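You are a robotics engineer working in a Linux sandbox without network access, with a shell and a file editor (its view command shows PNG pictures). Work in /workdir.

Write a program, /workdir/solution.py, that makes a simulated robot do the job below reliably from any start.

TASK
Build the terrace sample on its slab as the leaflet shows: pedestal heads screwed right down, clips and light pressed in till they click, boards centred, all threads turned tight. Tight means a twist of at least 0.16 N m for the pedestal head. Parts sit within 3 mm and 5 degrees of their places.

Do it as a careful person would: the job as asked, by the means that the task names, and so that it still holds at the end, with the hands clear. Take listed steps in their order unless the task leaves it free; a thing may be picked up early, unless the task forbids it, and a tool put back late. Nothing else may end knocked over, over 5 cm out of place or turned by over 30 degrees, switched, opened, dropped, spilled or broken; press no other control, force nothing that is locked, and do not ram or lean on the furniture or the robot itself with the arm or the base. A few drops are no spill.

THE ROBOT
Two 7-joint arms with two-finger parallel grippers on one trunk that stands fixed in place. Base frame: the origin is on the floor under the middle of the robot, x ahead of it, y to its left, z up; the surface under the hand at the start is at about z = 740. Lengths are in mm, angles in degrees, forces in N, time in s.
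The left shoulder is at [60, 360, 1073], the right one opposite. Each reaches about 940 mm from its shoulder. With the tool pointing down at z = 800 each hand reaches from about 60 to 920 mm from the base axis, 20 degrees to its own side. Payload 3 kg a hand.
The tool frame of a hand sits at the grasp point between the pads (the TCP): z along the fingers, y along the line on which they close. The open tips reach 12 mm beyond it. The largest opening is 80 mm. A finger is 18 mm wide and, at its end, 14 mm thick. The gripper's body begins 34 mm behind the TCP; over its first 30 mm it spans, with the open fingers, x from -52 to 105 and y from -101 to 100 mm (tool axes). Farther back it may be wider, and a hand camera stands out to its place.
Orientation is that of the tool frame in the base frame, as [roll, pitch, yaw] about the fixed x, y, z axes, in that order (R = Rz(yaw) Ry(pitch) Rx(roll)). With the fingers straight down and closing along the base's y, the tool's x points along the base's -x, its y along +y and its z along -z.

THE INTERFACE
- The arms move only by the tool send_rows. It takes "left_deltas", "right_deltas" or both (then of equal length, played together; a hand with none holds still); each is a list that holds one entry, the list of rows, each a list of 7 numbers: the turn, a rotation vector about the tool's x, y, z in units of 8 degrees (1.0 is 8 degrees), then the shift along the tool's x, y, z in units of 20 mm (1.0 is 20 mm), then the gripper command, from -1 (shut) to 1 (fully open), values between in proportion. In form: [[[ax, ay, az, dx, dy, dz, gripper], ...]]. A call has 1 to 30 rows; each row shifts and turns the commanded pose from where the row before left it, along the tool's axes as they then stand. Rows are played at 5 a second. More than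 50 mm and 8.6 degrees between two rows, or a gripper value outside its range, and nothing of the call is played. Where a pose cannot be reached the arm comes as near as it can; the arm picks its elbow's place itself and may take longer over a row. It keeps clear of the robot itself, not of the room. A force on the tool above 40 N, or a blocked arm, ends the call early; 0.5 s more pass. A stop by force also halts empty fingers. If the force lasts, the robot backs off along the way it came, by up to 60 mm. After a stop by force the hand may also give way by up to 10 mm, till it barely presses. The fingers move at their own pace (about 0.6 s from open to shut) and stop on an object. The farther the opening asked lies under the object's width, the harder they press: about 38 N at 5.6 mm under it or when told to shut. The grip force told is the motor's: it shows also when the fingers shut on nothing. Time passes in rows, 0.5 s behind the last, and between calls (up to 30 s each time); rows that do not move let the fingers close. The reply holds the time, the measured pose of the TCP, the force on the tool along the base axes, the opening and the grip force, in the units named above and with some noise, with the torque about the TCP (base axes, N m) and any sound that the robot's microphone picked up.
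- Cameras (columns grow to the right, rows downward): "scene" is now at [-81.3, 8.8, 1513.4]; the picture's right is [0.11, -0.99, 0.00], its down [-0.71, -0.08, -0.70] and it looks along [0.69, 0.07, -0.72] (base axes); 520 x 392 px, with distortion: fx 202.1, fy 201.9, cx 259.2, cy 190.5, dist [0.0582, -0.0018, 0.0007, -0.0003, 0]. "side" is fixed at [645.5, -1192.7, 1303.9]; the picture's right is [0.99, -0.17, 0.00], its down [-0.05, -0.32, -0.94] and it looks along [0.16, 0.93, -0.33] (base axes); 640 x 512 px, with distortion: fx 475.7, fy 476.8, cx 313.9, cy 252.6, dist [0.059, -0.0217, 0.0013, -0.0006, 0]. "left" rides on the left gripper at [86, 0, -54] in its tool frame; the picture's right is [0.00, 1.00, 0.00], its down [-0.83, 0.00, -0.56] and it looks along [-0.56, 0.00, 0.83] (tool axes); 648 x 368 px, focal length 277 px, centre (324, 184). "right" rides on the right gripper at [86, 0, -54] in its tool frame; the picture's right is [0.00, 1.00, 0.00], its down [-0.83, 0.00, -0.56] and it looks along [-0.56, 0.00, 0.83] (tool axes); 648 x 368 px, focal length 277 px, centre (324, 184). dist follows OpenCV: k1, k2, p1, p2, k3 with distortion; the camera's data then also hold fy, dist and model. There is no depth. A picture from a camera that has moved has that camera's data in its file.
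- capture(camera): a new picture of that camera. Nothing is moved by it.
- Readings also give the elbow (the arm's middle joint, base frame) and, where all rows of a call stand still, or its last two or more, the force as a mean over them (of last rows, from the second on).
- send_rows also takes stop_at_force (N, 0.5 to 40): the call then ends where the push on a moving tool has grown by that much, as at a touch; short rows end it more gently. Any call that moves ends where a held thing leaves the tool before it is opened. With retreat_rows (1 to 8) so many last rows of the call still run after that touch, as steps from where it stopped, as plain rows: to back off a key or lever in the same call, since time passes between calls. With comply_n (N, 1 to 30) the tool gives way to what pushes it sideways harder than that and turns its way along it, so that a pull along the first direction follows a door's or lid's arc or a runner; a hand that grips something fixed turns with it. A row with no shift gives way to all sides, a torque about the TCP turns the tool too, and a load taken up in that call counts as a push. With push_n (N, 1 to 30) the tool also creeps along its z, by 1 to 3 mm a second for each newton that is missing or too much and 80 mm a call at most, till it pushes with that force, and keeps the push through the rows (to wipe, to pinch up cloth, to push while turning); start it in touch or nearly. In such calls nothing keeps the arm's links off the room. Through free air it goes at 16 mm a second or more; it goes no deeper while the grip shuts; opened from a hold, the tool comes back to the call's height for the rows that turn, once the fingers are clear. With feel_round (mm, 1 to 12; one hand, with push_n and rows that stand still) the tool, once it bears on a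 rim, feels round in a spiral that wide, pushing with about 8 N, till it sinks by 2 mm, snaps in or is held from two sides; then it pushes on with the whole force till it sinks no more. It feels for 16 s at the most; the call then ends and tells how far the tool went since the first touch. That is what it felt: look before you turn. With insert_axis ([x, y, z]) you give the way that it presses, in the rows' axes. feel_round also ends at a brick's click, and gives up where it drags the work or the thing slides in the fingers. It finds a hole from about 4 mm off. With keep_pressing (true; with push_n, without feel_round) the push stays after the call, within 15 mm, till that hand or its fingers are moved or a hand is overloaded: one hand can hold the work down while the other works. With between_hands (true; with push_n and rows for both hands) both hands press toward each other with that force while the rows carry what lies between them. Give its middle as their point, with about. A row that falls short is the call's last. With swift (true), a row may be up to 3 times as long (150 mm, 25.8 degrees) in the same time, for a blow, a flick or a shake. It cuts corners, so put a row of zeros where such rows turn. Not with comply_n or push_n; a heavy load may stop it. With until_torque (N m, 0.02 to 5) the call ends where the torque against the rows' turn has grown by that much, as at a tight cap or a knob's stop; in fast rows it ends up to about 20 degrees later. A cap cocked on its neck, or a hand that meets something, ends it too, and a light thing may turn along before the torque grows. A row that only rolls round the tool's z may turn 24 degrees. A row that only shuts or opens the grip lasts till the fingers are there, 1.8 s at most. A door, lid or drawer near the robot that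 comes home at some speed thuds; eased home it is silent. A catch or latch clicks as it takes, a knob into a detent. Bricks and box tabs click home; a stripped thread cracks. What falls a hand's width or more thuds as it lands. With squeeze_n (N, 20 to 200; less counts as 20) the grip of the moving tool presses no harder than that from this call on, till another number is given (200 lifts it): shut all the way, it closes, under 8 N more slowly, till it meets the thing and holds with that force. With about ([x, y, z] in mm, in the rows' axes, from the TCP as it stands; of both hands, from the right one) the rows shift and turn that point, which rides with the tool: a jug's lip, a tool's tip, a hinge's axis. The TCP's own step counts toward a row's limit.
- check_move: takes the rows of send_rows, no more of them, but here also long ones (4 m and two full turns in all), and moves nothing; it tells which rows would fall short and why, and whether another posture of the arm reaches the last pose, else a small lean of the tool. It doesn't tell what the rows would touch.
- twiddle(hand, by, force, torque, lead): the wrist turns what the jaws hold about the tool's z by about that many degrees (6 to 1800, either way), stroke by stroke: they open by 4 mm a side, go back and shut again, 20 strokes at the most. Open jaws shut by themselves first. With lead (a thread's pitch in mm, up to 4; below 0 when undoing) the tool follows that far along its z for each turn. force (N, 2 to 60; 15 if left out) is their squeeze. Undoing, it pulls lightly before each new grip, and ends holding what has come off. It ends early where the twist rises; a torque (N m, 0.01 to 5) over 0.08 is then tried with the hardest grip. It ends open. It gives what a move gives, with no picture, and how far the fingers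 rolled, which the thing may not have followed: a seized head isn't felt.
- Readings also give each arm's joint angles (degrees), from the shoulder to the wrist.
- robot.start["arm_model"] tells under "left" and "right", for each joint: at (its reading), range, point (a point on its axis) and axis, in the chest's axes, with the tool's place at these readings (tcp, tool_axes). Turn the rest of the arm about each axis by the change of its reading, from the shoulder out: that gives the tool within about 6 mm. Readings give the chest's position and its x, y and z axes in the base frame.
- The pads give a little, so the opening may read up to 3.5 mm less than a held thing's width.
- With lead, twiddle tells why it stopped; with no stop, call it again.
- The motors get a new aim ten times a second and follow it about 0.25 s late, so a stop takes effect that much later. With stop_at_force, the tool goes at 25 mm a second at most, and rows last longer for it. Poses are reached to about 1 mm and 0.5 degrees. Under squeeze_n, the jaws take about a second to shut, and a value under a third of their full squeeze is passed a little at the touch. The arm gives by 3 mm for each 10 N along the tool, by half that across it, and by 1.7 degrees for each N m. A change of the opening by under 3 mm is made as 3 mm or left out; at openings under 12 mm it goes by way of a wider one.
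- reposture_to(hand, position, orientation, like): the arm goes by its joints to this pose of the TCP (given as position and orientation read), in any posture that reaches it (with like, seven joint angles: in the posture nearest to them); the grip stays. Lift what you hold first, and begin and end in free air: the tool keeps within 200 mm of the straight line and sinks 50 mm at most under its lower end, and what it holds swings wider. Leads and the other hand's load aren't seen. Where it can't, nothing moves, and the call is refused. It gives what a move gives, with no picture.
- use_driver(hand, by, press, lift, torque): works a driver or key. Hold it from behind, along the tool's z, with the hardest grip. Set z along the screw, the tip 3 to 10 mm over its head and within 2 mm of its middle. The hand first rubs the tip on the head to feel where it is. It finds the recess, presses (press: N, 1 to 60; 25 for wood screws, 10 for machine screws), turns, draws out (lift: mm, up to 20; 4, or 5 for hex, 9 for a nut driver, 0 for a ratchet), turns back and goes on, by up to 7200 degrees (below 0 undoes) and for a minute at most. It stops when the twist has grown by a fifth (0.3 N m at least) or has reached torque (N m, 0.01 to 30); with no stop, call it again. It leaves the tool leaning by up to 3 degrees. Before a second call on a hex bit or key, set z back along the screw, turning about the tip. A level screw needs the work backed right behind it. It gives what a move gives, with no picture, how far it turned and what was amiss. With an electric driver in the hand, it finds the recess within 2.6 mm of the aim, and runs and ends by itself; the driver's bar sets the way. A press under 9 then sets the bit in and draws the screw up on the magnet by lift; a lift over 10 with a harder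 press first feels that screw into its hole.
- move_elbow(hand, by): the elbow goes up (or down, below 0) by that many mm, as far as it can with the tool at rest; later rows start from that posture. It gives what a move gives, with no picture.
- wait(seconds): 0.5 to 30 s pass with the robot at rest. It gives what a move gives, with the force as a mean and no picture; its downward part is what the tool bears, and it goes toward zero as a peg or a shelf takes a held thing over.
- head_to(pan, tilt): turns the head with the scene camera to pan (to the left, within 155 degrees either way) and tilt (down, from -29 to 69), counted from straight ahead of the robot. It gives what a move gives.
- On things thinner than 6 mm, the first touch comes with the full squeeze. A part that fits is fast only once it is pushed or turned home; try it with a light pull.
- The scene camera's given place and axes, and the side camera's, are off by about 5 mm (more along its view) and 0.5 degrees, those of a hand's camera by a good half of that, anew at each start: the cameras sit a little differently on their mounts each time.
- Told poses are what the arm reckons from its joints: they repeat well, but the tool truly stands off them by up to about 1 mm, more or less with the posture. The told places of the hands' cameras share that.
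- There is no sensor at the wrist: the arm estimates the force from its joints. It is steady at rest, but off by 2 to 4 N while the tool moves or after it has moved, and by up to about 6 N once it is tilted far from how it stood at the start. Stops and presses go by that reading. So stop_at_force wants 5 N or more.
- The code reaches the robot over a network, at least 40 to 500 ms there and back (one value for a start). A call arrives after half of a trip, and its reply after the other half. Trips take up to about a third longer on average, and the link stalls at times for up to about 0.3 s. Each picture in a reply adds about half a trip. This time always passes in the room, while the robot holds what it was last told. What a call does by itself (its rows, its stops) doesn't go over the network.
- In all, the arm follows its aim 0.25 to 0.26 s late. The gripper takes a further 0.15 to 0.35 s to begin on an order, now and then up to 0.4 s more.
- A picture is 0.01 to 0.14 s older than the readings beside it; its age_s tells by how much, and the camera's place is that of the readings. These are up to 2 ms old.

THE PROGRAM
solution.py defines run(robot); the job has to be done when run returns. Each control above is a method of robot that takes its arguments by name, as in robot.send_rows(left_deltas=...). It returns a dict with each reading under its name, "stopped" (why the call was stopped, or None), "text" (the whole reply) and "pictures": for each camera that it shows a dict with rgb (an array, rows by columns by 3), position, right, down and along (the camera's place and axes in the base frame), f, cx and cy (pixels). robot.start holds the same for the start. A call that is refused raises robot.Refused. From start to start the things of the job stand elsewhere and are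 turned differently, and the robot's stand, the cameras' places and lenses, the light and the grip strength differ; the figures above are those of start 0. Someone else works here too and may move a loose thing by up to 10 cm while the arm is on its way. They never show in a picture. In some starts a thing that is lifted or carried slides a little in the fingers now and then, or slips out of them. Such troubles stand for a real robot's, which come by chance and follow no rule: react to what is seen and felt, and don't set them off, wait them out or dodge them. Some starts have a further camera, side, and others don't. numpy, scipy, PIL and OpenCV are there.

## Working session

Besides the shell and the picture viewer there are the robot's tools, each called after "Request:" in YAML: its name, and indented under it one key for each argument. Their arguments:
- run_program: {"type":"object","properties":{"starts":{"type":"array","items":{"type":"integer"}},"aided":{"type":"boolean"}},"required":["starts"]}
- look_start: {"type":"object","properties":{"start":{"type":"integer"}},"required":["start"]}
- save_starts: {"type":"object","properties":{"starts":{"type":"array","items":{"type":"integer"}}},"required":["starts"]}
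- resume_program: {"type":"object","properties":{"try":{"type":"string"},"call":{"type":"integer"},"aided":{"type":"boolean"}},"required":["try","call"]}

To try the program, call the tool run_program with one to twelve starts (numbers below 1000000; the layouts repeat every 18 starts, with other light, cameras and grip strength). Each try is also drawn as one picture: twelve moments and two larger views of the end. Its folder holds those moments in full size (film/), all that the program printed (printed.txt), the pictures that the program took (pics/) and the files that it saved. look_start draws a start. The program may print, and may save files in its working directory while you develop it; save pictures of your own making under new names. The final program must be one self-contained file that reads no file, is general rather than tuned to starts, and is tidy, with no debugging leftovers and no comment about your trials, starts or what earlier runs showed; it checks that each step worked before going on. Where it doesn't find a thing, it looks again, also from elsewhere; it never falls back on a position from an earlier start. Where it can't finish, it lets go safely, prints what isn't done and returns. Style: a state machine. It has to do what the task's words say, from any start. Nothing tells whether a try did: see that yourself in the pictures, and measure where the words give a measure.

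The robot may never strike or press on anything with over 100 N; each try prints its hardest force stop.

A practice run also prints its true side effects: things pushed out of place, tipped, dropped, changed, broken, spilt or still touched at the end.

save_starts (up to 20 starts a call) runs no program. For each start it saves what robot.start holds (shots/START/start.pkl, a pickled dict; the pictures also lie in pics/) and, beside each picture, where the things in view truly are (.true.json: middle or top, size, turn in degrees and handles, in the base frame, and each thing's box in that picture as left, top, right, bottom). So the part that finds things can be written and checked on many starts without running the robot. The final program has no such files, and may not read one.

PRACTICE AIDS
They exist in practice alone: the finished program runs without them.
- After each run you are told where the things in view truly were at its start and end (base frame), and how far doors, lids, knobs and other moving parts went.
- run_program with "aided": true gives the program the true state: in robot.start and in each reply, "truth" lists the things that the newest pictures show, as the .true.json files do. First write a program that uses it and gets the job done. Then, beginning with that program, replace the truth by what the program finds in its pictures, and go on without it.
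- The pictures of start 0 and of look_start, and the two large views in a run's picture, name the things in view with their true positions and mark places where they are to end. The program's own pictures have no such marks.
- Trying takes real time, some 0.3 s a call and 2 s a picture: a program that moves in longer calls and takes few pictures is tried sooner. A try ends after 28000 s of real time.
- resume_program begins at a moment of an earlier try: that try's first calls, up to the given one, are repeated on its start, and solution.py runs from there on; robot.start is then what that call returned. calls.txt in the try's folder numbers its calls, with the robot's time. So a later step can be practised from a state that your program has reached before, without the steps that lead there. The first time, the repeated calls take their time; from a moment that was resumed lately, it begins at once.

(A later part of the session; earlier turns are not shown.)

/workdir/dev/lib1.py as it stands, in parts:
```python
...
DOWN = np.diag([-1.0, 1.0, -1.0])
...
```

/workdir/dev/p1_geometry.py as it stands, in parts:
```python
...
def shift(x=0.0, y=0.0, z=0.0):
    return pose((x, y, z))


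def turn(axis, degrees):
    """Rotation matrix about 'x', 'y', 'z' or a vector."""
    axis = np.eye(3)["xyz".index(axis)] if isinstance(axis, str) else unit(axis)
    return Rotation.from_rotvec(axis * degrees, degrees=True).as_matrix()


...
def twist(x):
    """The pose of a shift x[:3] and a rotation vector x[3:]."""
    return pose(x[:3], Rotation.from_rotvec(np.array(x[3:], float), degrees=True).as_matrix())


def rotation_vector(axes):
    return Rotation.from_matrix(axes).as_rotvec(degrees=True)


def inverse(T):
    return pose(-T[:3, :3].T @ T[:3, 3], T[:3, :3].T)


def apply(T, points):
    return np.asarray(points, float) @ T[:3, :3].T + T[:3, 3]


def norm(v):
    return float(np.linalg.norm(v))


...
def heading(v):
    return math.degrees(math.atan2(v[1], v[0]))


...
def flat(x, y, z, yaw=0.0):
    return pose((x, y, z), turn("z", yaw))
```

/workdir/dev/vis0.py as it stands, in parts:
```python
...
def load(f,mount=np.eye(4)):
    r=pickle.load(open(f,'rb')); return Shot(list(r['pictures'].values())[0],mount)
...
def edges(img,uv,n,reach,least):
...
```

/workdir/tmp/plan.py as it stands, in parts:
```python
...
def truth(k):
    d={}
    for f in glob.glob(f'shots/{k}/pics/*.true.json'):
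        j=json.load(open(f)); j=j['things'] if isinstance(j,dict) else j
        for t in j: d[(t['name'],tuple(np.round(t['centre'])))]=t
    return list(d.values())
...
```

```bash
cd /workdir; cat > dev/p2_parts.py <<'E'


# ---------------------------------------------------------------- shapes (own frame: z up from the underside, x lengthwise)

@dataclass(frozen=True, eq=False)
class Solid:
    """A convex piece, as points on its skin. Its outline is sought by its colour; with none it only hides things."""
    points: np.ndarray
    colour: str = None
    mark: bool = False      # its top face serves to spot the part


def lathe(colour, *profile, at=(0, 0), mark=False):
    """A round piece from (radius, height) pairs."""
    angles = np.linspace(0, 2 * np.pi, 40, endpoint=False)
    radius, top = profile[-1]
    rings = [np.column_stack([at[0] + r * np.cos(angles), at[1] + r * np.sin(angles), np.full(40, z)])
             for r, z in (*profile, (radius / 2, top))]
    return Solid(np.vstack(rings), colour, mark)


def block(colour, xs, ys, zs, mark=False):
    grids = [np.linspace(low, high, math.ceil(abs(high - low) / 6) + 1) for low, high in (xs, ys)]
    return Solid(np.stack(np.meshgrid(*grids, zs), -1).reshape(-1, 3), colour, mark)


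@dataclass(frozen=True)
class Hold:
    """A way to hold a part: the fingertips' height over its underside, the tool's lean, and how little it is liked."""
    tips: float
    roll: float = 0.0
    pitch: float = 0.0
    cost: float = 0.0

    def tool(self, opening):
        axes = turn("x", self.roll) @ turn("y", self.pitch) @ DOWN
        corners = [(x, y * (opening / 2 + FINGER), TIP) for x in (-9, 9) for y in (-1, 1)]
        lowest = (np.array(corners) @ axes.T)[:, 2].min()
        return pose((*(-7 * axes[:2, 2]), self.tips - lowest), axes)


def leaning(tips, *pitches):
    return [Hold(tips, 0, side * pitch, pitch) for pitch in pitches for side in ((1, -1) if pitch else (1,))]


@dataclass(frozen=True, eq=False)
class Kind:
    name: str
    solids: list
    period: float           # the turn that maps it onto itself; 0 if it is round
    width: float = 0.0      # between the jaws
    opening: float = 0.0    # of the jaws as they come down round it
    holds: list = ()
    entry: float = 0.0      # how far over its place it first meets what guides it
    rest: float = 0.0       # how far over its place it may come to rest by itself
    reach_down: float = 0.0     # the length of its stem

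    @property
    def turns(self):
        return np.arange(0, 360, self.period or 15)


FINGER = 14.5       # a fingertip's thickness
TIP = 12.0          # how far the tips reach beyond the TCP
TABLE_Z = 740.0
SLAB_TOP, HOLDER_TOP = 15.0, 12.0
STUDS = [(88, 80), (88, -80), (-88, 80), (-88, -80)]
BOARD_SOLID = block("wood", (-120, 120), (-29, 29), (0, 21), mark=True)
BOARD_HOLDS = [Hold(8), Hold(13, cost=3), Hold(8, 0, 12, 15), Hold(8, 0, -12, 15)]

SLAB = Kind("slab", period=360, solids=[
    block(None, (-135, 135), (-135, 135), (0, SLAB_TOP)),
    block("green", (-128.5, -111.5), (-32.5, 32.5), (SLAB_TOP + 0.1,), mark=True),
    *(lathe("dark", (38, 15), (38, 19), at=at, mark=True) for at in STUDS),
    *(lathe("dark", (20.5, 19), (20.5, 37.5), at=at) for at in STUDS),
    *(lathe("yellow", (14, 38), (14, 51), (12, 53), at=at) for at in STUDS)])
HOLDER = Kind("holder", period=180, solids=[block("tan", (-101, 101), (-42.5, 42.5), (0, HOLDER_TOP), mark=True)])
HEAD = Kind("head", period=0, width=50, opening=62, holds=leaning(12, 0, 12, 24), entry=16, rest=12, solids=[
    lathe("dark", (20.5, 0), (20.5, 19.5)),
    lathe("dark", (26, 19.5), (26, 26.5), mark=True),
    lathe("dark", (4, 26.5), (4, 49), (1.5, 53))])
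PAD = Kind("pad", period=0, width=39, opening=54, holds=leaning(1.5, 0, 10, 20), entry=27, solids=[
    lathe("red", (21, 0), (21, 8), mark=True)])
JOIST = Kind("joist", period=180, width=36, opening=50, entry=19, solids=[
    block(None, (-102, 102), (-18, 18), (0, 24)),
    *(block("strip", (-101, 101), (11 * side, 16 * side), (24.1,), mark=True) for side in (-1, 1)),
    *(lathe("hole", (4.7, 24.1), at=(x, 0)) for x in (-88, -66, 0, 66, 88))],
    holds=[Hold(10 - roll / 2.5, side * roll, pitch, roll + abs(pitch))
           for roll in (0, 8, 14, 19) for side in (1, -1) for pitch in (0, 12, -12)])
CLIP = Kind("clip", period=0, width=17, opening=30, holds=leaning(2, 0, 12, 24), entry=8, rest=2, reach_down=8, solids=[
    lathe("blue", (2, -8), (4, -6), (4, -0.5)),
    lathe("blue", (9, 0), (9, 10), (7, 12), mark=True)])
BOARD = Kind("board", period=180, width=57.6, opening=67, holds=BOARD_HOLDS, entry=12, solids=[BOARD_SOLID])
DRILLED = Kind("drilled board", period=180, width=57.6, opening=67, holds=BOARD_HOLDS, entry=12, solids=[
    BOARD_SOLID, lathe("hole", (8.5, 21.1))])
LIGHT = Kind("light", period=0, width=30.5, opening=45, holds=leaning(1.5, 0, 12, 24), entry=12, rest=2, reach_down=12,
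             solids=[lathe(None, (8, -12), (8, -0.5)),
                     lathe(None, (16.5, 0), (16.5, 8), (14.5, 9.9)),
                     lathe("lens", (12, 10), mark=True)])


def gripper_boxes(opening):
    """The gripper in its tool frame, as (x, y, z) ranges; the fingers come first."""
    inner = opening / 2
    fingers = [((-10, 10), sorted((side * (inner + near), side * (inner + far))), zs) for side in (-1, 1)
               for near, far, zs in ((0, FINGER, (-5, TIP)), (3, 21, (-14, -5)), (7, 27, (-34, -14)))]
    body = [((-24, 24), (-102, 102), (-64, -34)), ((-34, 34), (-102, 102), (-120, -64)),
            ((-52, -22), (-17, 17), (-80, -42)), ((22, 108), (-10, 10), (-120, -62)), ((76, 108), (-16, 16), (-76, -41))]
    return np.array(fingers + body, float)


class Part:
    """A thing in the room. Its pose is kept relative to what bears it (the slab, a hand), if anything does."""

    def __init__(self, kind, place):
        self.kind, self.bearer, self.local = kind, None, place

    @property
    def pose(self):
        return self.local if self.bearer is None else self.bearer.pose @ self.local

    @pose.setter
    def pose(self, place):
        self.local = place if self.bearer is None else inverse(self.bearer.pose) @ place

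    @property
    def at(self):
        return self.pose[:3, 3]

    def pass_to(self, bearer):
        place = self.pose
        self.bearer = bearer
        self.pose = place

    def skin(self):
        return apply(self.pose, np.vstack([solid.points for solid in self.kind.solids]))

    def covers(self, point, margin=0.0):
        """Whether the point lies over the part, seen from above."""
        outline = cv2.convexHull(self.skin()[:, :2].astype(np.float32))
        return cv2.pointPolygonTest(outline, (float(point[0]), float(point[1])), True) > -margin
E
cat > dev/p3_vision.py <<'E'


# ---------------------------------------------------------------- seeing

CAMERA = np.array([86.0, 0.0, -54.0])       # a hand camera's place and line of sight in the tool frame
SIGHT = np.array([-0.5613, 0.0, 0.8277])

# For each colour: the mix of red, green and blue that drops across its outline, and the least drop that counts.
CONTRAST = {"dark": ((-1 / 3, -1 / 3, -1 / 3), 0.10), "strip": ((-1 / 3, -1 / 3, -1 / 3), 0.08),
            "hole": ((1 / 3, 1 / 3, 1 / 3), 0.06), "lens": ((1 / 3, 1 / 3, 1 / 3), 0.08),
            "red": ((1, -1, 0), 0.10), "blue": ((-0.5, -0.5, 1), 0.12), "yellow": ((0, 1, -1), 0.15),
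            "green": ((-1, 1, 0), 0.07), "wood": ((1, 0, -1), 0.05), "tan": ((1, 0, -1), 0.08)}
# Red less green and green less blue, over the brightness.
HUES = {"grey": (0, 0), "red": (0.85, 0.1), "blue": (-0.33, -0.7), "yellow": (0.18, 0.68), "green": (-0.35, 0.03),
        "wood": (0.27, 0.19), "tan": (0.15, 0.26)}


class Shot:
    """A picture from a hand's camera, scaled so that the table is white."""

    def __init__(self, picture, mount=np.eye(4)):
        rgb = picture["rgb"].astype(np.float32)
        light = rgb.mean(2)
        grey = np.ptp(rgb, axis=2) < 0.28 * light
        grey &= light >= np.median(light[grey])
        self.rgb = rgb / np.median(rgb[grey], axis=0)
        axes = np.column_stack([picture["right"], picture["down"], picture["along"]])
        self.told = pose(picture["position"], Rotation.from_matrix(axes).as_matrix())
        self.camera = self.told @ mount
        self.focus, self.centre = picture["f"], np.array([picture["cx"], picture["cy"]]) - 0.5
        self.fingers = []       # the hand's own fingers, which hide things

    def pixels(self, points):
        """Where points given in the camera's frame appear."""
        return self.centre + self.focus * points[..., :2] / np.maximum(points[..., 2:], 1.0)

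    def contrast(self, colour):
        return self.rgb @ np.float32(CONTRAST[colour][0])

    def mask(self, colour):
        """How much each pixel looks like that colour, from 0 to 1."""
        rgb = cv2.GaussianBlur(self.rgb, (0, 0), 0.7)
        light = rgb.mean(2)
        hue = -np.diff(rgb, axis=2) / (light[..., None] + 0.1)
        nearest = np.argmin([((hue - centre) ** 2).sum(2) for centre in HUES.values()], axis=0)
        named = {name: nearest == index for index, name in enumerate(HUES)}
        if colour == "strip":
            around = cv2.morphologyEx(light, cv2.MORPH_CLOSE, np.ones((11, 11)))
            return np.float32(np.clip((0.8 - light / (around + 0.05)) / 0.25, 0, 1) * named["grey"])
        if colour == "lens":
            around = cv2.morphologyEx(light, cv2.MORPH_OPEN, np.ones((41, 41)))
            return np.float32((light > 1.2 * around) & (light > 0.75) & named["grey"])
        if colour == "dark":
            return np.float32((light < 0.42) & named["grey"])
        return np.float32(named[colour])


def spot(shot, kind, level):
    """Likely poses of parts of a kind that lie flat at that height, the likeliest first."""
    grain, corner, size = 2.0, np.array([380.0, -660.0]), (350, 660)
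    marks = [solid for solid in kind.solids if solid.mark]
    ground = np.stack(np.meshgrid(*(corner[k] + grain * np.arange(size[k]) for k in (0, 1)), indexing="ij"), -1)
    half = int(max(np.linalg.norm(solid.points[:, :2], axis=1).max() for solid in marks) / grain) + 6

    def draw(canvas, points, value):
        cv2.fillConvexPoly(canvas, cv2.convexHull(np.int32(16 * points[:, ::-1])), value, shift=4)

    plans = {}
    for solid in marks:
        if solid.colour not in plans:
            heights = np.full((*size, 1), level + solid.points[:, 2].max())
            where = np.float32(shot.pixels(apply(inverse(shot.camera), np.dstack([ground, heights]))))
            plans[solid.colour] = cv2.remap(shot.mask(solid.colour), where[..., 0], where[..., 1], cv2.INTER_LINEAR)
    yaws = np.arange(-kind.period / 2, kind.period / 2, 3.0) if kind.period else [0.0]
    best, best_yaw = np.zeros(size, np.float32), np.zeros(size)
    for yaw in yaws:
        score = 0
        for colour, plan in plans.items():
            inside = np.zeros((2 * half + 1, 2 * half + 1), np.float32)
            for solid in marks:
                if solid.colour == colour:
                    draw(inside, (solid.points @ turn("z", yaw).T)[:, :2] / grain + half, 1)
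            around = cv2.dilate(inside, np.ones((9, 9))) - inside
            score += cv2.filter2D(plan, -1, inside / inside.sum() - 0.6 * around / around.sum()) / len(plans)
        best_yaw[score > best] = yaw
        best = np.maximum(best, score)
    found = []
    while best.max() > 0.35 and len(found) < 14:
        index = np.unravel_index(best.argmax(), size)
        found.append(flat(*ground[index], level, best_yaw[index]))
        draw(best, (apply(found[-1], 1.3 * np.vstack([m.points for m in marks]))[:, :2] - corner) / grain, 0)
    return found


def outline(shot, points):
    """Evenly spaced points on the outline of a convex piece (camera frame), with their pixels and outward normals."""
    pixels = shot.pixels(points)
    hull = cv2.convexHull(np.float32(pixels), returnPoints=False)[:, 0]
    hull = np.append(hull, hull[0])
    sides = np.diff(pixels[hull], axis=0)
    lengths = np.linalg.norm(sides, axis=1) + 1e-9
    ends = np.append(0, np.cumsum(lengths))
    steps = np.linspace(0, ends[-1], int(np.clip(ends[-1] / 3.5, 12, 1200)), endpoint=False)
    side = np.searchsorted(ends, steps, "right") - 1
    share = ((steps - ends[side]) / lengths[side])[:, None]
    first, second = points[hull[side]], points[hull[side + 1]]
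    share = share * first[:, 2:] / (share * first[:, 2:] + (1 - share) * second[:, 2:])
    samples = first + share * (second - first)
    return samples, shot.pixels(samples), sides[side, ::-1] * (1, -1) / lengths[side, None]


def visible_outlines(shot, camera, sought, others):
    """The outlines of the sought parts that nothing hides, as (colour, points in the base frame, pixels, normals)."""
    pieces = [(apply(place, solid.points), solid.colour, index < len(sought))
              for index, (solids, place) in enumerate(sought + others + shot.fingers) for solid in solids]
    pieces.sort(key=lambda piece: piece[0][:, 2].max())
    height, width = shot.rgb.shape[:2]
    front = np.full((height, width), -1, np.int16)
    drawn, to_camera = [], inverse(camera)
    for index, (points, colour, wanted) in enumerate(pieces):
        points = apply(to_camera, points)
        points = points[points[:, 2] > 20]
        if len(points) > 3:
            cv2.fillConvexPoly(front, cv2.convexHull(np.int32(16 * shot.pixels(points))), index, shift=4)
            if wanted and colour:
                drawn.append((index, colour, points))
    colours = np.array([colour or "" for _, colour, _ in pieces] + [""])
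    for index, colour, points in drawn:
        samples, pixels, normals = outline(shot, points)
        keep = ((pixels > 5) & (pixels < (width - 6, height - 6))).all(1)
        samples, pixels, normals = samples[keep], pixels[keep], normals[keep]
        inside, outside = (front[tuple(np.rint(pixels + step * normals).astype(int).T[::-1])] for step in (-1, 3))
        keep = (inside == index) & (outside < index) & (colours[outside] != colour)
        if keep.any():
            yield colour, apply(camera, samples[keep]), pixels[keep], normals[keep]


def find_edges(shot, colour, pixels, normals, reach):
    """The offsets along the normals to the strongest nearby edge of that colour, and where there is one."""
    image = shot.contrast(colour)
    steps = np.arange(-reach - 2, reach + 2.01, 0.5)
    profile = 0
    for aside in (-1, 0, 1):
        where = np.float32((pixels + aside * normals[:, ::-1] * (-1, 1))[:, None] + steps[:, None] * normals[:, None])
        profile += cv2.remap(image, where[..., 0], where[..., 1], cv2.INTER_LINEAR, borderMode=cv2.BORDER_REPLICATE) / 3
    smooth = (profile[:, :-2] + profile[:, 1:-1] + profile[:, 2:]) / 3
    drop = smooth[:, :-4] - smooth[:, 4:]
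    if colour == "hole":
        drop = abs(drop)
    before, here, after, steps = drop[:, :-2], drop[:, 1:-1], drop[:, 2:], steps[4:-4]
    peaks = here * (here >= before) * (here > after)
    best = np.arange(len(pixels)), np.argmax(peaks * np.exp(-0.5 * (steps / (reach + 1)) ** 2), axis=1)
    bend = np.minimum(before[best] - 2 * here[best] + after[best], -1e-6)
    return steps[best[1]] + 0.25 * (before[best] - after[best]) / bend, peaks[best] > CONTRAST[colour][1]


@dataclass
class Fit:
    pose: np.ndarray
    mount: np.ndarray       # the correction found for the camera's place
    share: float            # of the outline that should show, the share that lies on an edge
    count: int

    @property
    def good(self):
        return self.share > 0.5 and self.count >= 12


def fit(shots, part, others, slack, reach=10, riders=(), mount_slack=(0,) * 6):
    """Move a part, with what rides on it, till its outlines lie on the pictures' edges.

    slack: how far it may be off along and about its own axes. mount_slack: the same for the camera on its hand.
    """
    start = part.pose
    members = [(member.kind.solids, inverse(start) @ member.pose) for member in (part, *riders)]
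    others = [(other.kind.solids, other.pose) for other in others if other is not part and other not in riders]
    slack = np.array([*slack, *mount_slack], float)
    free = np.eye(12)[slack > 0] * slack
    x, share, count = np.zeros(12), 0.0, 0

    def misses(x):
        return np.concatenate([((shot.pixels(apply(inverse(shot.camera @ twist(x[6:])) @ start @ twist(x[:6]), points))
                                 - edges) * normals).sum(1) for shot, points, edges, normals in matches])

    for reach in (reach, 0.6 * reach, 0.35 * reach, 2, 2):
        place, matches, expected = start @ twist(x[:6]), [], 0
        for shot in shots:
            sought = [(solids, place @ local) for solids, local in members]
            found = []
            for colour, points, pixels, normals in visible_outlines(shot, shot.camera @ twist(x[6:]), sought, others):
                offsets, seen = find_edges(shot, colour, pixels, normals, max(2, round(reach)))
                found.append(np.hstack([apply(inverse(place), points), pixels + offsets[:, None] * normals, normals])[seen])
                expected += len(seen)
            if found:
                matches.append((shot, *np.hsplit(np.vstack(found), (3, 5))))
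        if sum(len(match[1]) for match in matches) < 6:
            return Fit(start, np.eye(4), 0.0, 0)
        for _ in range(3):
            miss = misses(x)
            slopes = np.column_stack([(misses(x + 1e-3 * step) - miss) * 1e3 for step in free])
            weights = 150 / (len(miss) + 50) / (1 + (miss / max(0.5, reach / 4)) ** 2)
            weighted = slopes.T * weights
            pull = x[slack > 0] / slack[slack > 0]
            x = x - np.linalg.solve(weighted @ slopes + np.eye(len(free)), weighted @ miss + pull) @ free
        count = int((abs(misses(x)) < 0.9).sum())
        share = count / expected
    return Fit(start @ twist(x[:6]), twist(x[6:]), share, count)
E
cat > tmp/t1.py <<'E'
import sys,time,pickle; sys.path.insert(0,'tmp')
exec(''.join(open(f'dev/{f}.py').read() for f in('p1_geometry','p2_parts','p3_vision')))
from plan import truth
np.set_printoptions(precision=1,suppress=True,linewidth=200)
names={'slab':'slab','head':'head','pad':'pad','joist':'alumin','clip':'clip','board':'teak','holder':'xx','light':'xx'}
for k in map(int,sys.argv[1:]):
  s=pickle.load(open(f'shots/{k}/start.pkl','rb')); T=truth(k)
  for side,kinds in(('left',(SLAB,BOARD,JOIST)),('right',(HOLDER,HEAD,PAD,JOIST,CLIP,LIGHT))):
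    sh=Shot(s['pictures'][side]); known=[]
    tool=pose(s[side+'_position'],Rotation.from_euler('xyz',s[side+'_orientation'],degrees=True).as_matrix())
    sh.fingers=[([block(None,*b) for b in gripper_boxes(80)[:6]],tool)]
    for kind in kinds:
        t0=time.time(); out=[]
        for P in spot(sh,kind,740+(12 if kind in(CLIP,LIGHT) else 0)):
            p=Part(kind,P); f=fit([sh],p,known,(8,8,1,0,0,3 if kind.period else 0),6)
            d=min([norm(np.array(t['centre'][:2])-f.pose[:2,3]) for t in T if names[kind.name] in t['name']]+[99])
            out.append(f'{f.share:.2f}/{f.count}'+(f'({d:.0f})' if d<15 else f'@{f.pose[0,3]:.0f},{f.pose[1,3]:.0f}'))
            if f.good: p.pose=f.pose; known.append(p)
        print(k,side[0],kind.name,f'{time.time()-t0:.1f}s',' '.join(out))
E
python tmp/t1.py 0 1 6
```

```text
0 l slab 2.4s 0.98/336(5) 0.43/47@471,82
0 l board 0.9s 0.51/73(6) 0.53/66(5) 0.87/85(6) 0.11/7@721,373 0.05/3@626,345 0.09/6@711,288
0 l joist 0.8s 0.98/202(5) 0.95/148(13) 0.41/54@1077,-298 0.00/0@1050,-72
0 r holder 0.8s 0.97/113@602,-221 0.00/0@970,280
0 r head 0.2s 0.91/29(3) 0.97/29(4) 0.93/26(3) 1.00/28(3) 0.16/7@615,129 0.14/7@484,-28 0.16/7@483,83 0.19/6@798,116 0.17/5@782,-36 0.15/8@483,24 0.16/6@607,-28 0.00/0@884,-6 0.27/7@912,-322 0.00/0@966,-660
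0 r pad 0.1s 0.59/13(4) 0.64/14(4) 0.60/12(4) 0.55/11(4)
0 r joist 0.8s 0.96/157(5) 0.69/115@867,-252 0.27/47@707,-92 0.22/41@711,-65 0.00/0@1068,106 0.00/0@1062,-564 0.00/0@920,-242
0 r clip 0.1s 0.83/10@619,-186 0.92/12@580,-242 0.85/11@610,-139 1.00/14(3) 0.75/9@627,-233 1.00/13(2)
0 r light 0.2s 1.00/14@614,-291 0.00/0@692,-426 0.22/4@522,-138 0.00/0@756,-112 0.00/0@1060,-142 0.17/3@522,-169 0.25/3@801,249 0.00/0@664,-252 0.00/0@874,-534 0.00/0@652,-190 0.00/0@672,-108 0.00/0@864,-138 0.00/0@1014,158 0.00/0@850,-22
1 l slab 2.3s 0.98/323(5)
1 l board 0.9s 0.40/55(6) 0.50/59(6) 0.81/71(6) 0.09/8@637,379 0.07/8@731,371 0.13/10@960,-14 0.06/9@723,431
1 l joist 0.8s 0.71/138(14) 0.18/24@1087,-435
1 r holder 1.1s 0.99/132@601,-259 0.37/18@945,261
1 r head 0.3s 0.94/33(3) 0.94/32(4) 0.97/30(3) 0.94/30(4) 0.18/7@801,129 0.19/6@794,-32 0.23/10@619,-35 0.00/0@950,-660 0.30/8@881,-341 0.55/6@935,-100 0.00/0@836,-536 0.00/0@1078,-552 0.00/0@656,-660 0.00/0@1024,-616
1 r pad 0.2s 0.92/23(5) 0.64/14(2) 0.80/20(4) 0.70/16(3)
1 r joist 1.0s 0.92/154(3) 0.00/0@872,-266 0.19/40@730,-69 0.00/0@924,-274
1 r clip 0.2s 1.00/14@640,-186 1.00/16(4) 0.93/14(4) 1.00/14@630,-233 1.00/14@620,-280 1.00/15@573,-270
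1 r light 0.2s 1.00/18@586,-328 0.00/0@528,-348 0.00/0@752,-64 0.00/0@672,-202 0.00/0@758,-116 0.00/0@530,-300 0.00/0@734,-260 0.00/0@998,-134 0.00/0@1034,-204 0.00/0@928,-598 0.00/0@532,-232 0.00/0@884,-382 0.47/9@597,18 0.00/0@730,-276
6 l slab 3.1s 0.83/206(1)
6 l board 0.9s 0.50/60(4) 0.67/94(4) 0.61/63(6) 0.12/8@610,371 0.00/0@706,380 0.00/0@622,428 0.00/0@712,326 0.06/4@700,443
6 l joist 0.7s 
6 r holder 0.8s 0.52/64@588,-218 0.09/6@957,237
6 r head 0.2s 0.52/17(5) 0.50/16(6) 0.59/17(6) 0.15/6@651,116 0.12/5@486,-41 0.12/4@827,115 0.16/5@486,47 0.50/15(3) 0.20/4@821,-41 0.00/0@1040,-4 0.14/6@486,-1 0.17/6@649,-43 0.00/0@868,-58 0.00/0@938,-658
6 r pad 0.1s 0.57/16(3) 0.52/12(3) 0.55/11(4) 0.55/11(4)
6 r joist 0.8s 0.65/108@862,-255 0.73/67(5) 0.21/37@741,-71 0.28/53@707,-98
6 r clip 0.1s 0.62/8@611,-190 0.57/8(4) 0.62/8@607,-237 0.64/9@560,-233 0.62/8@615,-143 0.57/8(3)
6 r light 0.2s 1.00/16@580,-288 0.00/0@528,-138 0.00/0@698,202 0.00/0@1078,38 0.00/0@610,-112 0.00/0@644,-194 0.21/4@524,-182 0.00/0@794,266 0.00/0@866,-552 0.00/0@772,190 0.00/0@864,76 0.00/0@524,-196 0.00/0@1020,-218 0.00/0@712,178
```

```bash
cd /workdir; cat > dev/dbg.py <<'E'
def draw_fit(shot, parts, others=(), scale=2, raw=None):
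    """dev: outline samples green (on an edge) / red (edge off) / blue (no edge)"""
    im = cv2.resize(np.uint8(np.clip(shot.rgb*170,0,255))[:,:,::-1], None, fx=scale, fy=scale, interpolation=cv2.INTER_CUBIC)
    for part in parts:
        rest=[(o.kind.solids,o.pose) for o in [*others,*parts] if o is not part]
        for colour,points,pixels,normals in visible_outlines(shot,shot.camera,[(part.kind.solids,part.pose)],rest):
            off,seen=find_edges(shot,colour,pixels,normals,2)
            for p,o,s in zip(pixels,off,seen):
                cv2.circle(im,tuple(np.round((p+.5)*scale-.5).astype(int).tolist()),1,(255,120,0) if not s else (0,255,0) if abs(o)<.9 else (0,0,255),-1)
    return im[::-1,::-1].copy()
def grid(ims,cols,out):
    ims=list(ims)
    while len(ims)%cols: ims.append(ims[0]*0)
    cv2.imwrite(out,np.vstack([np.hstack(ims[i:i+cols]) for i in range(0,len(ims),cols)]))
E
cat > tmp/t2.py <<'E'
import sys,time,pickle; sys.path.insert(0,'tmp')
exec(''.join(open(f'dev/{f}.py').read() for f in('p1_geometry','p2_parts','p3_vision','dbg')))
ims=[]
for k in map(int,sys.argv[1:]):
  s=pickle.load(open(f'shots/{k}/start.pkl','rb'))
  for side,kinds in(('left',(SLAB,BOARD,JOIST)),('right',(HOLDER,HEAD,PAD,JOIST,CLIP,LIGHT))):
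    sh=Shot(s['pictures'][side]); known=[]
    tool=pose(s[side+'_position'],Rotation.from_euler('xyz',s[side+'_orientation'],degrees=True).as_matrix())
    sh.fingers=[([block(None,*b) for b in gripper_boxes(80)[:6]],tool)]
    for kind in kinds:
        for P in spot(sh,kind,740+(12 if kind in(CLIP,LIGHT) else 0)):
            p=Part(kind,P); f=fit([sh],p,known,(8,8,1,0,0,3 if kind.period else 0),6)
            if f.share>.38: p.pose=f.pose; known.append(p)
    ims.append(draw_fit(sh,known,scale=1.5))
grid(ims,2,'tmp/v.png')
E
python tmp/t2.py 0 1 6
```

```text
(no output)
```

View /workdir/tmp/v.png

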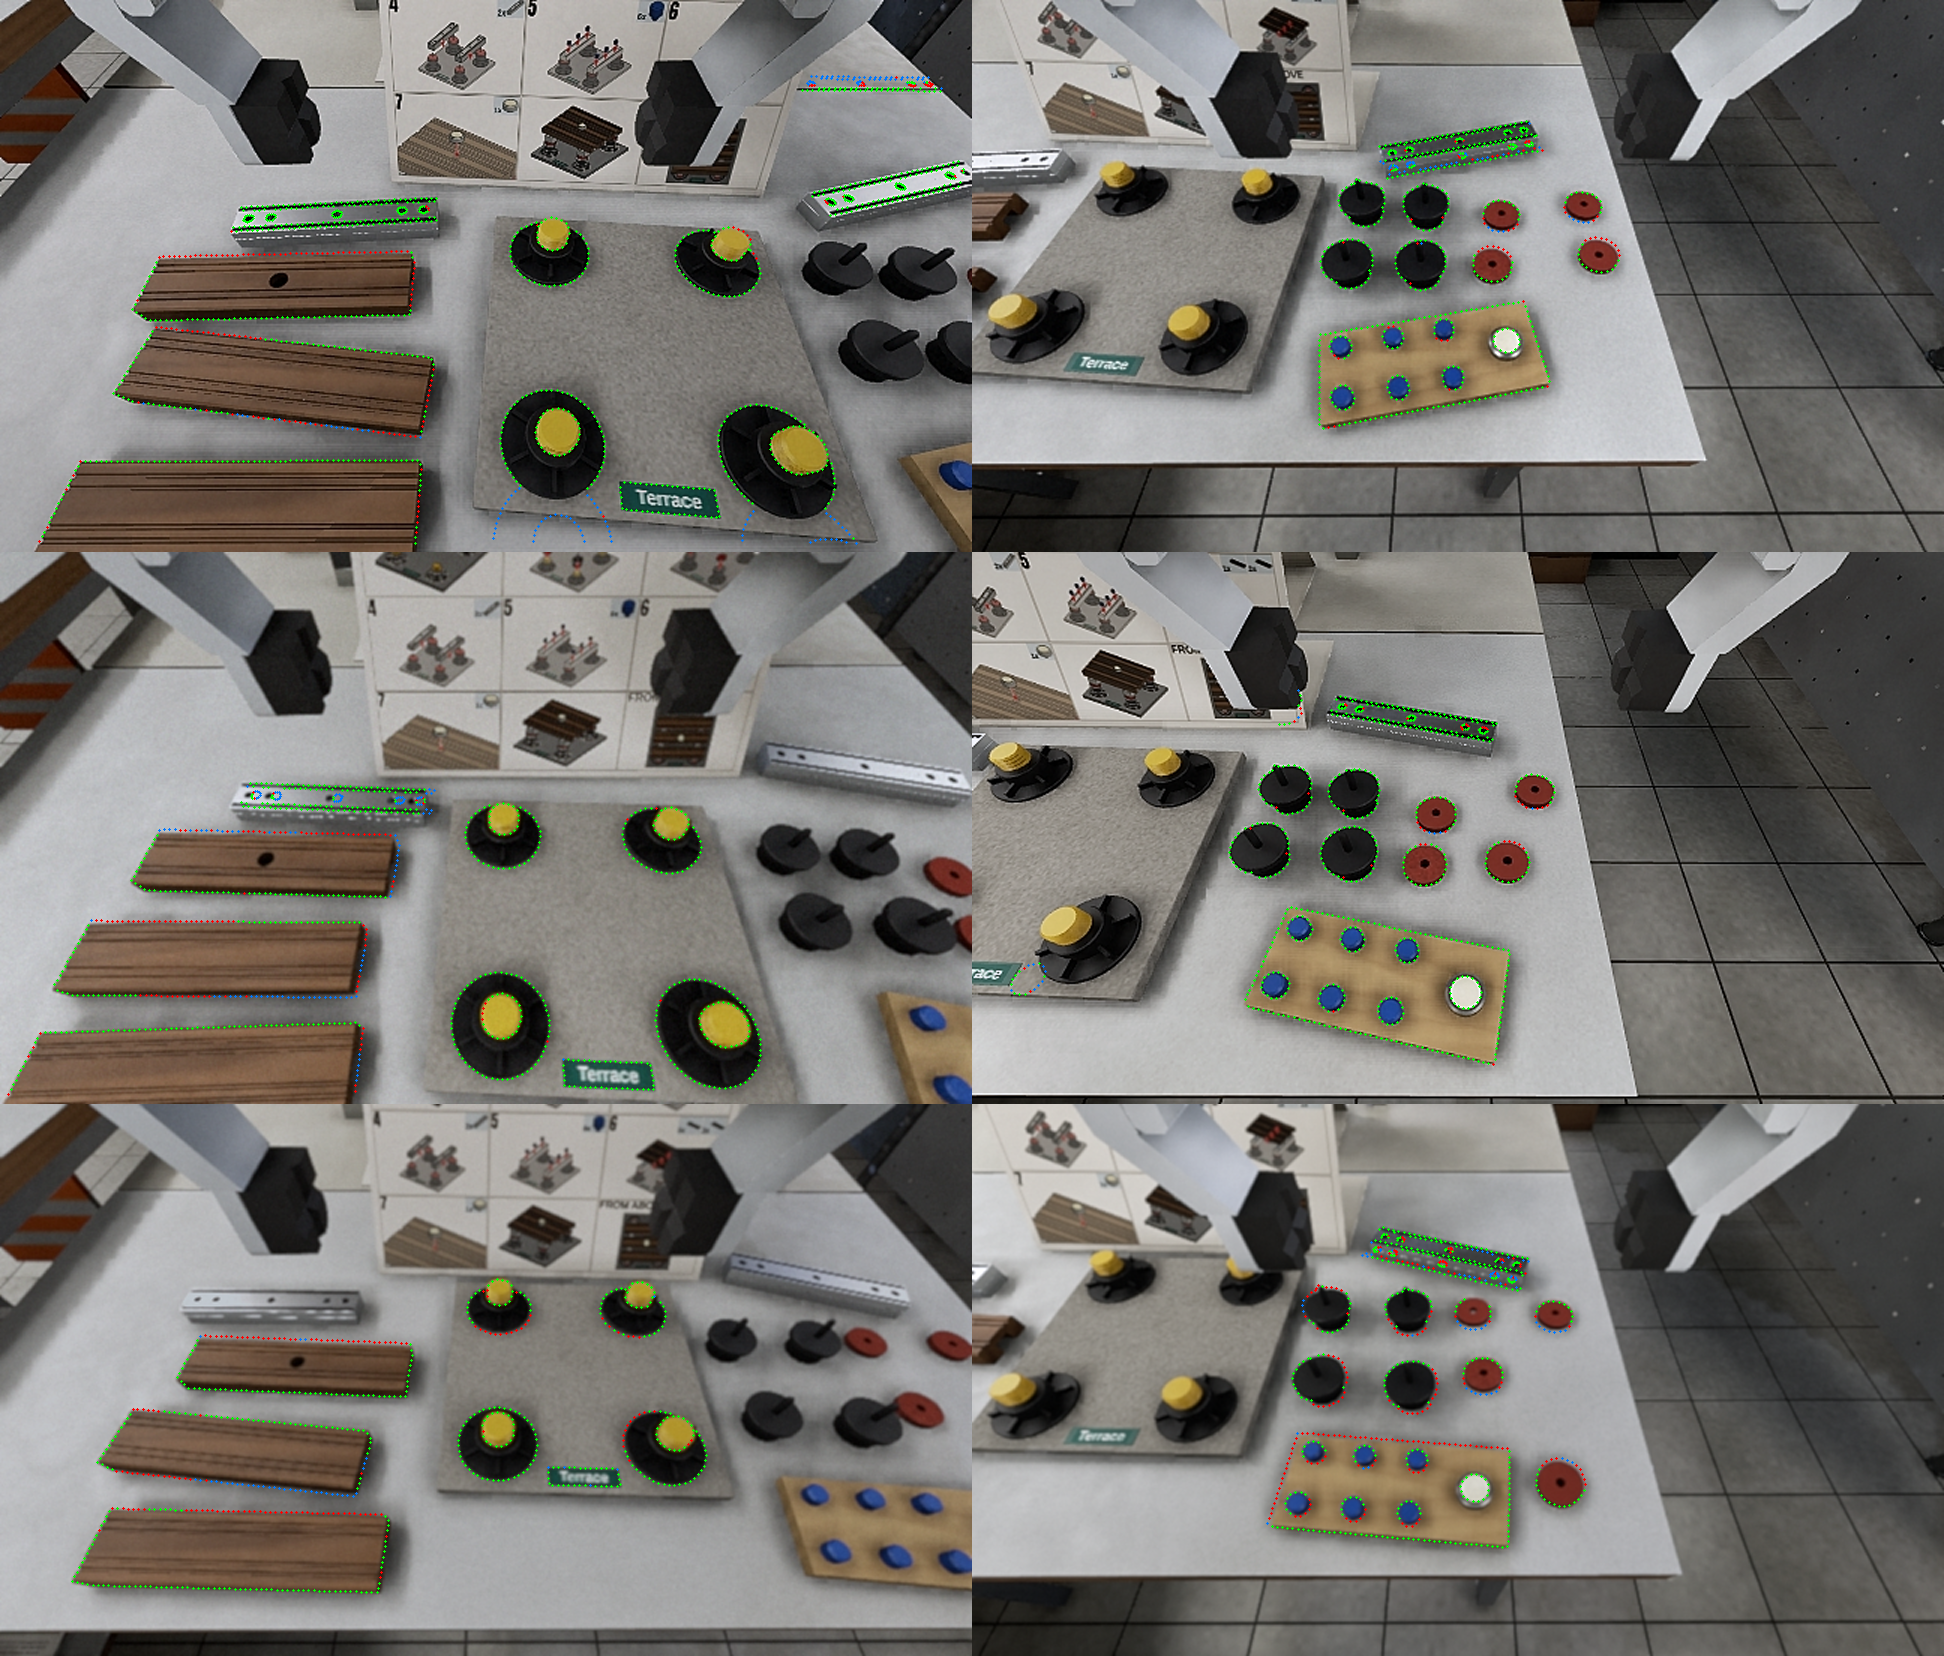

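```bash
cd /workdir; cat > tmp/t3.py <<'E'
import sys,time,pickle; sys.path.insert(0,'tmp')
exec(''.join(open(f'dev/{f}.py').read() for f in('p1_geometry','p2_parts','p3_vision','dbg')))
from plan import truth
np.set_printoptions(precision=2,suppress=True,linewidth=200)
G=float(sys.argv[1])
CONTRAST.update(wood=((.9,-.1,-1.1),.05),red=((.93,-1.07,-.07),.1),blue=((-.57,-.57,.93),.1))
def contrast(self,colour):
    return (self.rgb**G/G**.5)@np.float32(CONTRAST[colour][0])
Shot.contrast=contrast
def load(f):
    r=pickle.load(open(f,'rb')); side=list(r['pictures'])[0]; sh=Shot(r['pictures'][side]); s=r['readings']
    tool=pose(s[side+'_position'],Rotation.from_euler('xyz',s[side+'_orientation'],degrees=True).as_matrix())
    sh.fingers=[([block(None,*b) for b in gripper_boxes(s[side+'_width'])[:6]],tool)]; return sh
def bias(shots,p,others):
    o={}
    for sh in shots:
        for colour,points,pixels,normals in visible_outlines(sh,sh.camera,[(p.kind.solids,p.pose)],[(q.kind.solids,q.pose) for q in others if q is not p]):
            off,seen=find_edges(sh,colour,pixels,normals,2); o.setdefault(colour,[]).extend(off[seen])
    return {c:round(float(np.median(v)),2) for c,v in o.items()}
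for k,c in ((0,(715,60,-4)),(6,(754,62,-2))):
  for side in('left','right'):
    shots=[load(f'runs/005_start{k}/{side}{i}.pkl') for i in range(8)]
    slab=Part(SLAB,flat(c[0],c[1],740,c[2])); t0=time.time()
    f=fit(shots,slab,[],(8,8,2,0,0,2),10,mount_slack=(4,4,4,1,1,1)); slab.pose=f.pose
    print(k,side,f'{time.time()-t0:.1f}s',f.pose[:3,3],round(heading(f.pose[:,0]),2),f.mount[:3,3],rotation_vector(f.mount[:3,:3]),round(f.share,2))
    for s in shots: s.camera=s.told@f.mount
    print('    slab',bias(shots,slab,[]))
    K={'pedestal head':HEAD,'joist pad':PAD,'board clip':CLIP,'reeded teak board':BOARD,'aluminium joist':JOIST}
    parts=[Part(K[t['name']],flat(*t['centre'][:2],752 if 'clip' in t['name'] else 740,t['yaw']+(90 if 'alum' in t['name'] else 0))) for t in truth(k) if t['name'] in K]
    R={}
    for p in parts:
        f=fit(shots,p,parts+[slab],(2,2,.3,0,0,1 if p.kind.period else 0),3)
        if f.count>40: d=f.pose[:2,3]-p.at[:2]; p.pose=f.pose; R.setdefault(p.kind.name,[]).append((round(f.share,2),*bias(shots,p,parts+[slab]).values()))
    for n,v in R.items(): print('   ',n,v[:3])
E
python tmp/t3.py 1; python tmp/t3.py 2.2
```

```text
0 left 0.8s [714.27  60.19 740.04] -4.33 [-0.89  2.29  0.12] [-0.23 -0.32 -0.04] 0.92
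    slab {'green': 0.62, 'dark': -0.31, 'yellow': -0.37}
    pad [(1.0, -0.19)]
    joist [(0.99, -0.05, -0.25), (0.99, -0.1, -0.17)]
    board [(0.79, -0.27), (0.63, -0.55)]
    head [(0.76, -0.17), (0.79, -0.09), (0.81, -0.16)]
    clip [(0.87, -0.18), (0.85, -0.2)]
0 right 0.6s [714.26  60.21 740.32] -4.01 [1.61 1.13 0.5 ] [ 0.22 -0.5  -0.14] 0.93
    slab {'green': 0.38, 'dark': -0.41, 'yellow': -0.12}
    pad [(1.0, -0.33)]
    joist [(0.96, -0.03, -0.36), (0.99, -0.12, -0.2)]
    board [(0.87, -0.34), (0.71, -0.36)]
    head [(0.68, -0.39), (0.72, -0.3), (0.74, -0.29)]
    clip [(0.97, -0.23), (0.95, -0.31)]
6 left 0.6s [753.37  62.05 739.99] -1.47 [ 1.21 -0.04  2.1 ] [ 0.05 -0.22 -0.22] 0.84
    slab {'green': -0.03, 'dark': -0.59, 'yellow': 0.06}
    joist [(0.9, -0.17, -0.67), (0.88, 0.1, -0.43)]
    board [(0.68, -0.51), (0.69, -0.4)]
    head [(0.71, -0.34), (0.75, -0.34), (0.67, -0.39)]
6 right 0.6s [753.19  62.45 739.84] -1.54 [ 2.37  1.34 -4.16] [0.14 0.01 0.03] 0.87
    slab {'green': 0.07, 'dark': -0.56, 'yellow': 0.06}
    joist [(0.94, -0.14, -0.54), (0.91, 0.05, -0.33)]
    board [(0.58, -0.4), (0.65, -0.49)]
    head [(0.65, -0.35), (0.81, -0.23), (0.65, -0.35)]
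0 left 0.8s [714.32  60.19 740.14] -4.35 [-0.94  2.4   0.06] [-0.21 -0.3  -0.01] 0.77
    slab {'green': 1.85, 'dark': -0.29, 'yellow': -0.32}
    joist [(0.99, -0.02, -0.17), (0.99, -0.12, -0.1)]
    board [(0.45, -0.17), (0.58, -0.55)]
    head [(0.74, -0.13), (0.66, -0.13), (0.77, -0.11)]
    clip [(0.87, -0.04), (0.85, 0.0)]
0 right 0.8s [714.29  60.18 740.43] -3.99 [1.55 1.26 0.44] [ 0.24 -0.48 -0.16] 0.75
    slab {'green': 1.6, 'dark': -0.24, 'yellow': -0.31}
    pad [(0.71, 0.28)]
    joist [(0.97, -0.01, -0.22), (0.99, -0.09, -0.05)]
    board [(0.63, -0.21), (0.58, -0.34)]
    head [(0.69, -0.31), (0.67, -0.34), (0.69, -0.25)]
    clip [(0.97, 0.05), (0.94, 0.09)]
6 left 0.8s [753.47  61.99 740.52] -1.52 [1.39 0.28 1.97] [ 0.05 -0.26 -0.18] 0.65
    slab {'green': 1.51, 'dark': -0.19, 'yellow': -0.34}
    joist [(0.95, -0.07, -0.44), (0.91, 0.14, -0.2)]
    board [(0.51, -0.3), (0.55, -0.18)]
    head [(0.72, -0.24), (0.78, -0.13), (0.78, -0.27)]
6 right 0.8s [753.2   62.31 739.82] -1.53 [ 2.43  1.22 -4.04] [ 0.12  0.   -0.  ] 0.65
    slab {'green': 1.45, 'dark': -0.21, 'yellow': -0.3}
    pad [(0.63, 0.01)]
    joist [(0.97, -0.12, -0.34), (0.94, 0.1, -0.17)]
    board [(0.66, -0.45), (0.57, -0.39)]
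    head [(0.65, -0.29), (0.52, -0.17), (0.64, -0.33)]
```

```bash
cd /workdir; sed -i 's/"red": ((1, -1, 0), 0.10), "blue": ((-0.5, -0.5, 1), 0.12)/"red": ((0.93, -1.07, -0.07), 0.08), "blue": ((-0.57, -0.57, 0.93), 0.10)/; s/"wood": ((1, 0, -1), 0.05)/"wood": ((0.9, -0.1, -1.1), 0.05)/' dev/p3_vision.py; ls runs/006_start0/*.pkl; cat > tmp/t4.py <<'E'
import sys,time,pickle; sys.path.insert(0,'tmp')
exec(''.join(open(f'dev/{f}.py').read() for f in('p1_geometry','p2_parts','p3_vision','dbg')))
np.set_printoptions(precision=2,suppress=True,linewidth=200)
def load(f):
    r=pickle.load(open(f,'rb')); side=list(r['pictures'])[0]; sh=Shot(r['pictures'][side],twist(np.load(f'tmp/mount_start0_{side}.npy')))
    if 'readings' in r:
        s=r['readings']; sh.tool=pose(s[side+'_position'],Rotation.from_euler('xyz',s[side+'_orientation'],degrees=True).as_matrix())
        sh.fingers=[([block(None,*b) for b in gripper_boxes(s[side+'_width'])[:6]],sh.tool)]
    return sh
ims=[]
def crop(im,sh,p,r=110,s=4):
    u,v=(np.array([648,368])-sh.pixels(apply(inverse(sh.camera),p)))*s
    im=cv2.copyMakeBorder(im,600,600,600,600,0); u=int(u)+600; v=int(v)+600
    return im[v-240:v+240,u-240:u+240]
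for f,kind,P,sl in (('003_start0/head_a',HEAD,(703,-211,740),0),('003_start0/head_b',HEAD,(703,-211,740),0),('006_start0/hover',HEAD,23,1),('008_start0/pad',PAD,18,1),('008_start0/clip_hover',CLIP,14,1),('008_start0/light2',LIGHT,13.5,1),('009_start0/light_hover',LIGHT,13.5,1),('003_start0/light_a',LIGHT,(614.5,-293.5,752),0),('003_start0/clip_a',CLIP,(563,-150,752),0),('003_start0/pad_a',PAD,(710,-286,740),0),('009_start0/light_done',LIGHT,(718,61,776),0),('008_start0/clip_done',CLIP,(851.2,347.3,764),0)):
    sh=load(f'runs/{f}.pkl')
    if sl: p=Part(kind,sh.tool@shift(0,0,P)@pose(axes=DOWN)); r=fit([sh],p,[],(3,1,3,1,4,0),8); print(f,(inverse(sh.tool)@r.pose)[:3,3],rotation_vector((inverse(p.pose)@r.pose)[:3,:3]),round(r.share,2),r.count)
    else: p=Part(kind,flat(*P)); r=fit([sh],p,[],(3,3,3,0,0,0),8); print(f,r.pose[:3,3],round(r.share,2),r.count)
    p.pose=r.pose; ims.append(crop(draw_fit(sh,[p],scale=3),sh,p.at+[0,0,15 if kind is HEAD else 4],s=3))
grid(ims,4,'tmp/v.png')
E
python tmp/t4.py
```

```text
runs/006_start0/after.pkl
runs/006_start0/hover.pkl
runs/006_start0/seated.pkl
runs/006_start0/side.pkl
003_start0/head_a [ 703.7  -210.47  736.29] 0.95 71
003_start0/head_b [ 705.57 -211.62  737.8 ] 0.74 60
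006_start0/hover [-1.6   0.37 24.49] [ 0.2  -0.57 -0.  ] 0.8 76
008_start0/pad [-3.96  0.02 21.37] [-0.18 -2.76  0.  ] 1.0 69
008_start0/clip_hover [ 0.26  0.81 15.7 ] [-0.07  2.68  0.  ] 0.93 25
008_start0/light2 [ 1.07  0.08 12.31] [ 0.46 -0.5  -0.  ] 0.92 47
009_start0/light_hover [ 0.03  0.53 12.54] [ 0.04 -0.4   0.  ] 0.94 46
003_start0/light_a [ 612.63 -293.04  753.89] 1.0 39
003_start0/clip_a [ 562.86 -148.1   751.19] 1.0 42
003_start0/pad_a [ 710.54 -286.15  738.48] 1.0 74
009_start0/light_done [716.72  61.32 777.51] 1.0 38
008_start0/clip_done [853.82 347.51 761.94] 1.0 29
```

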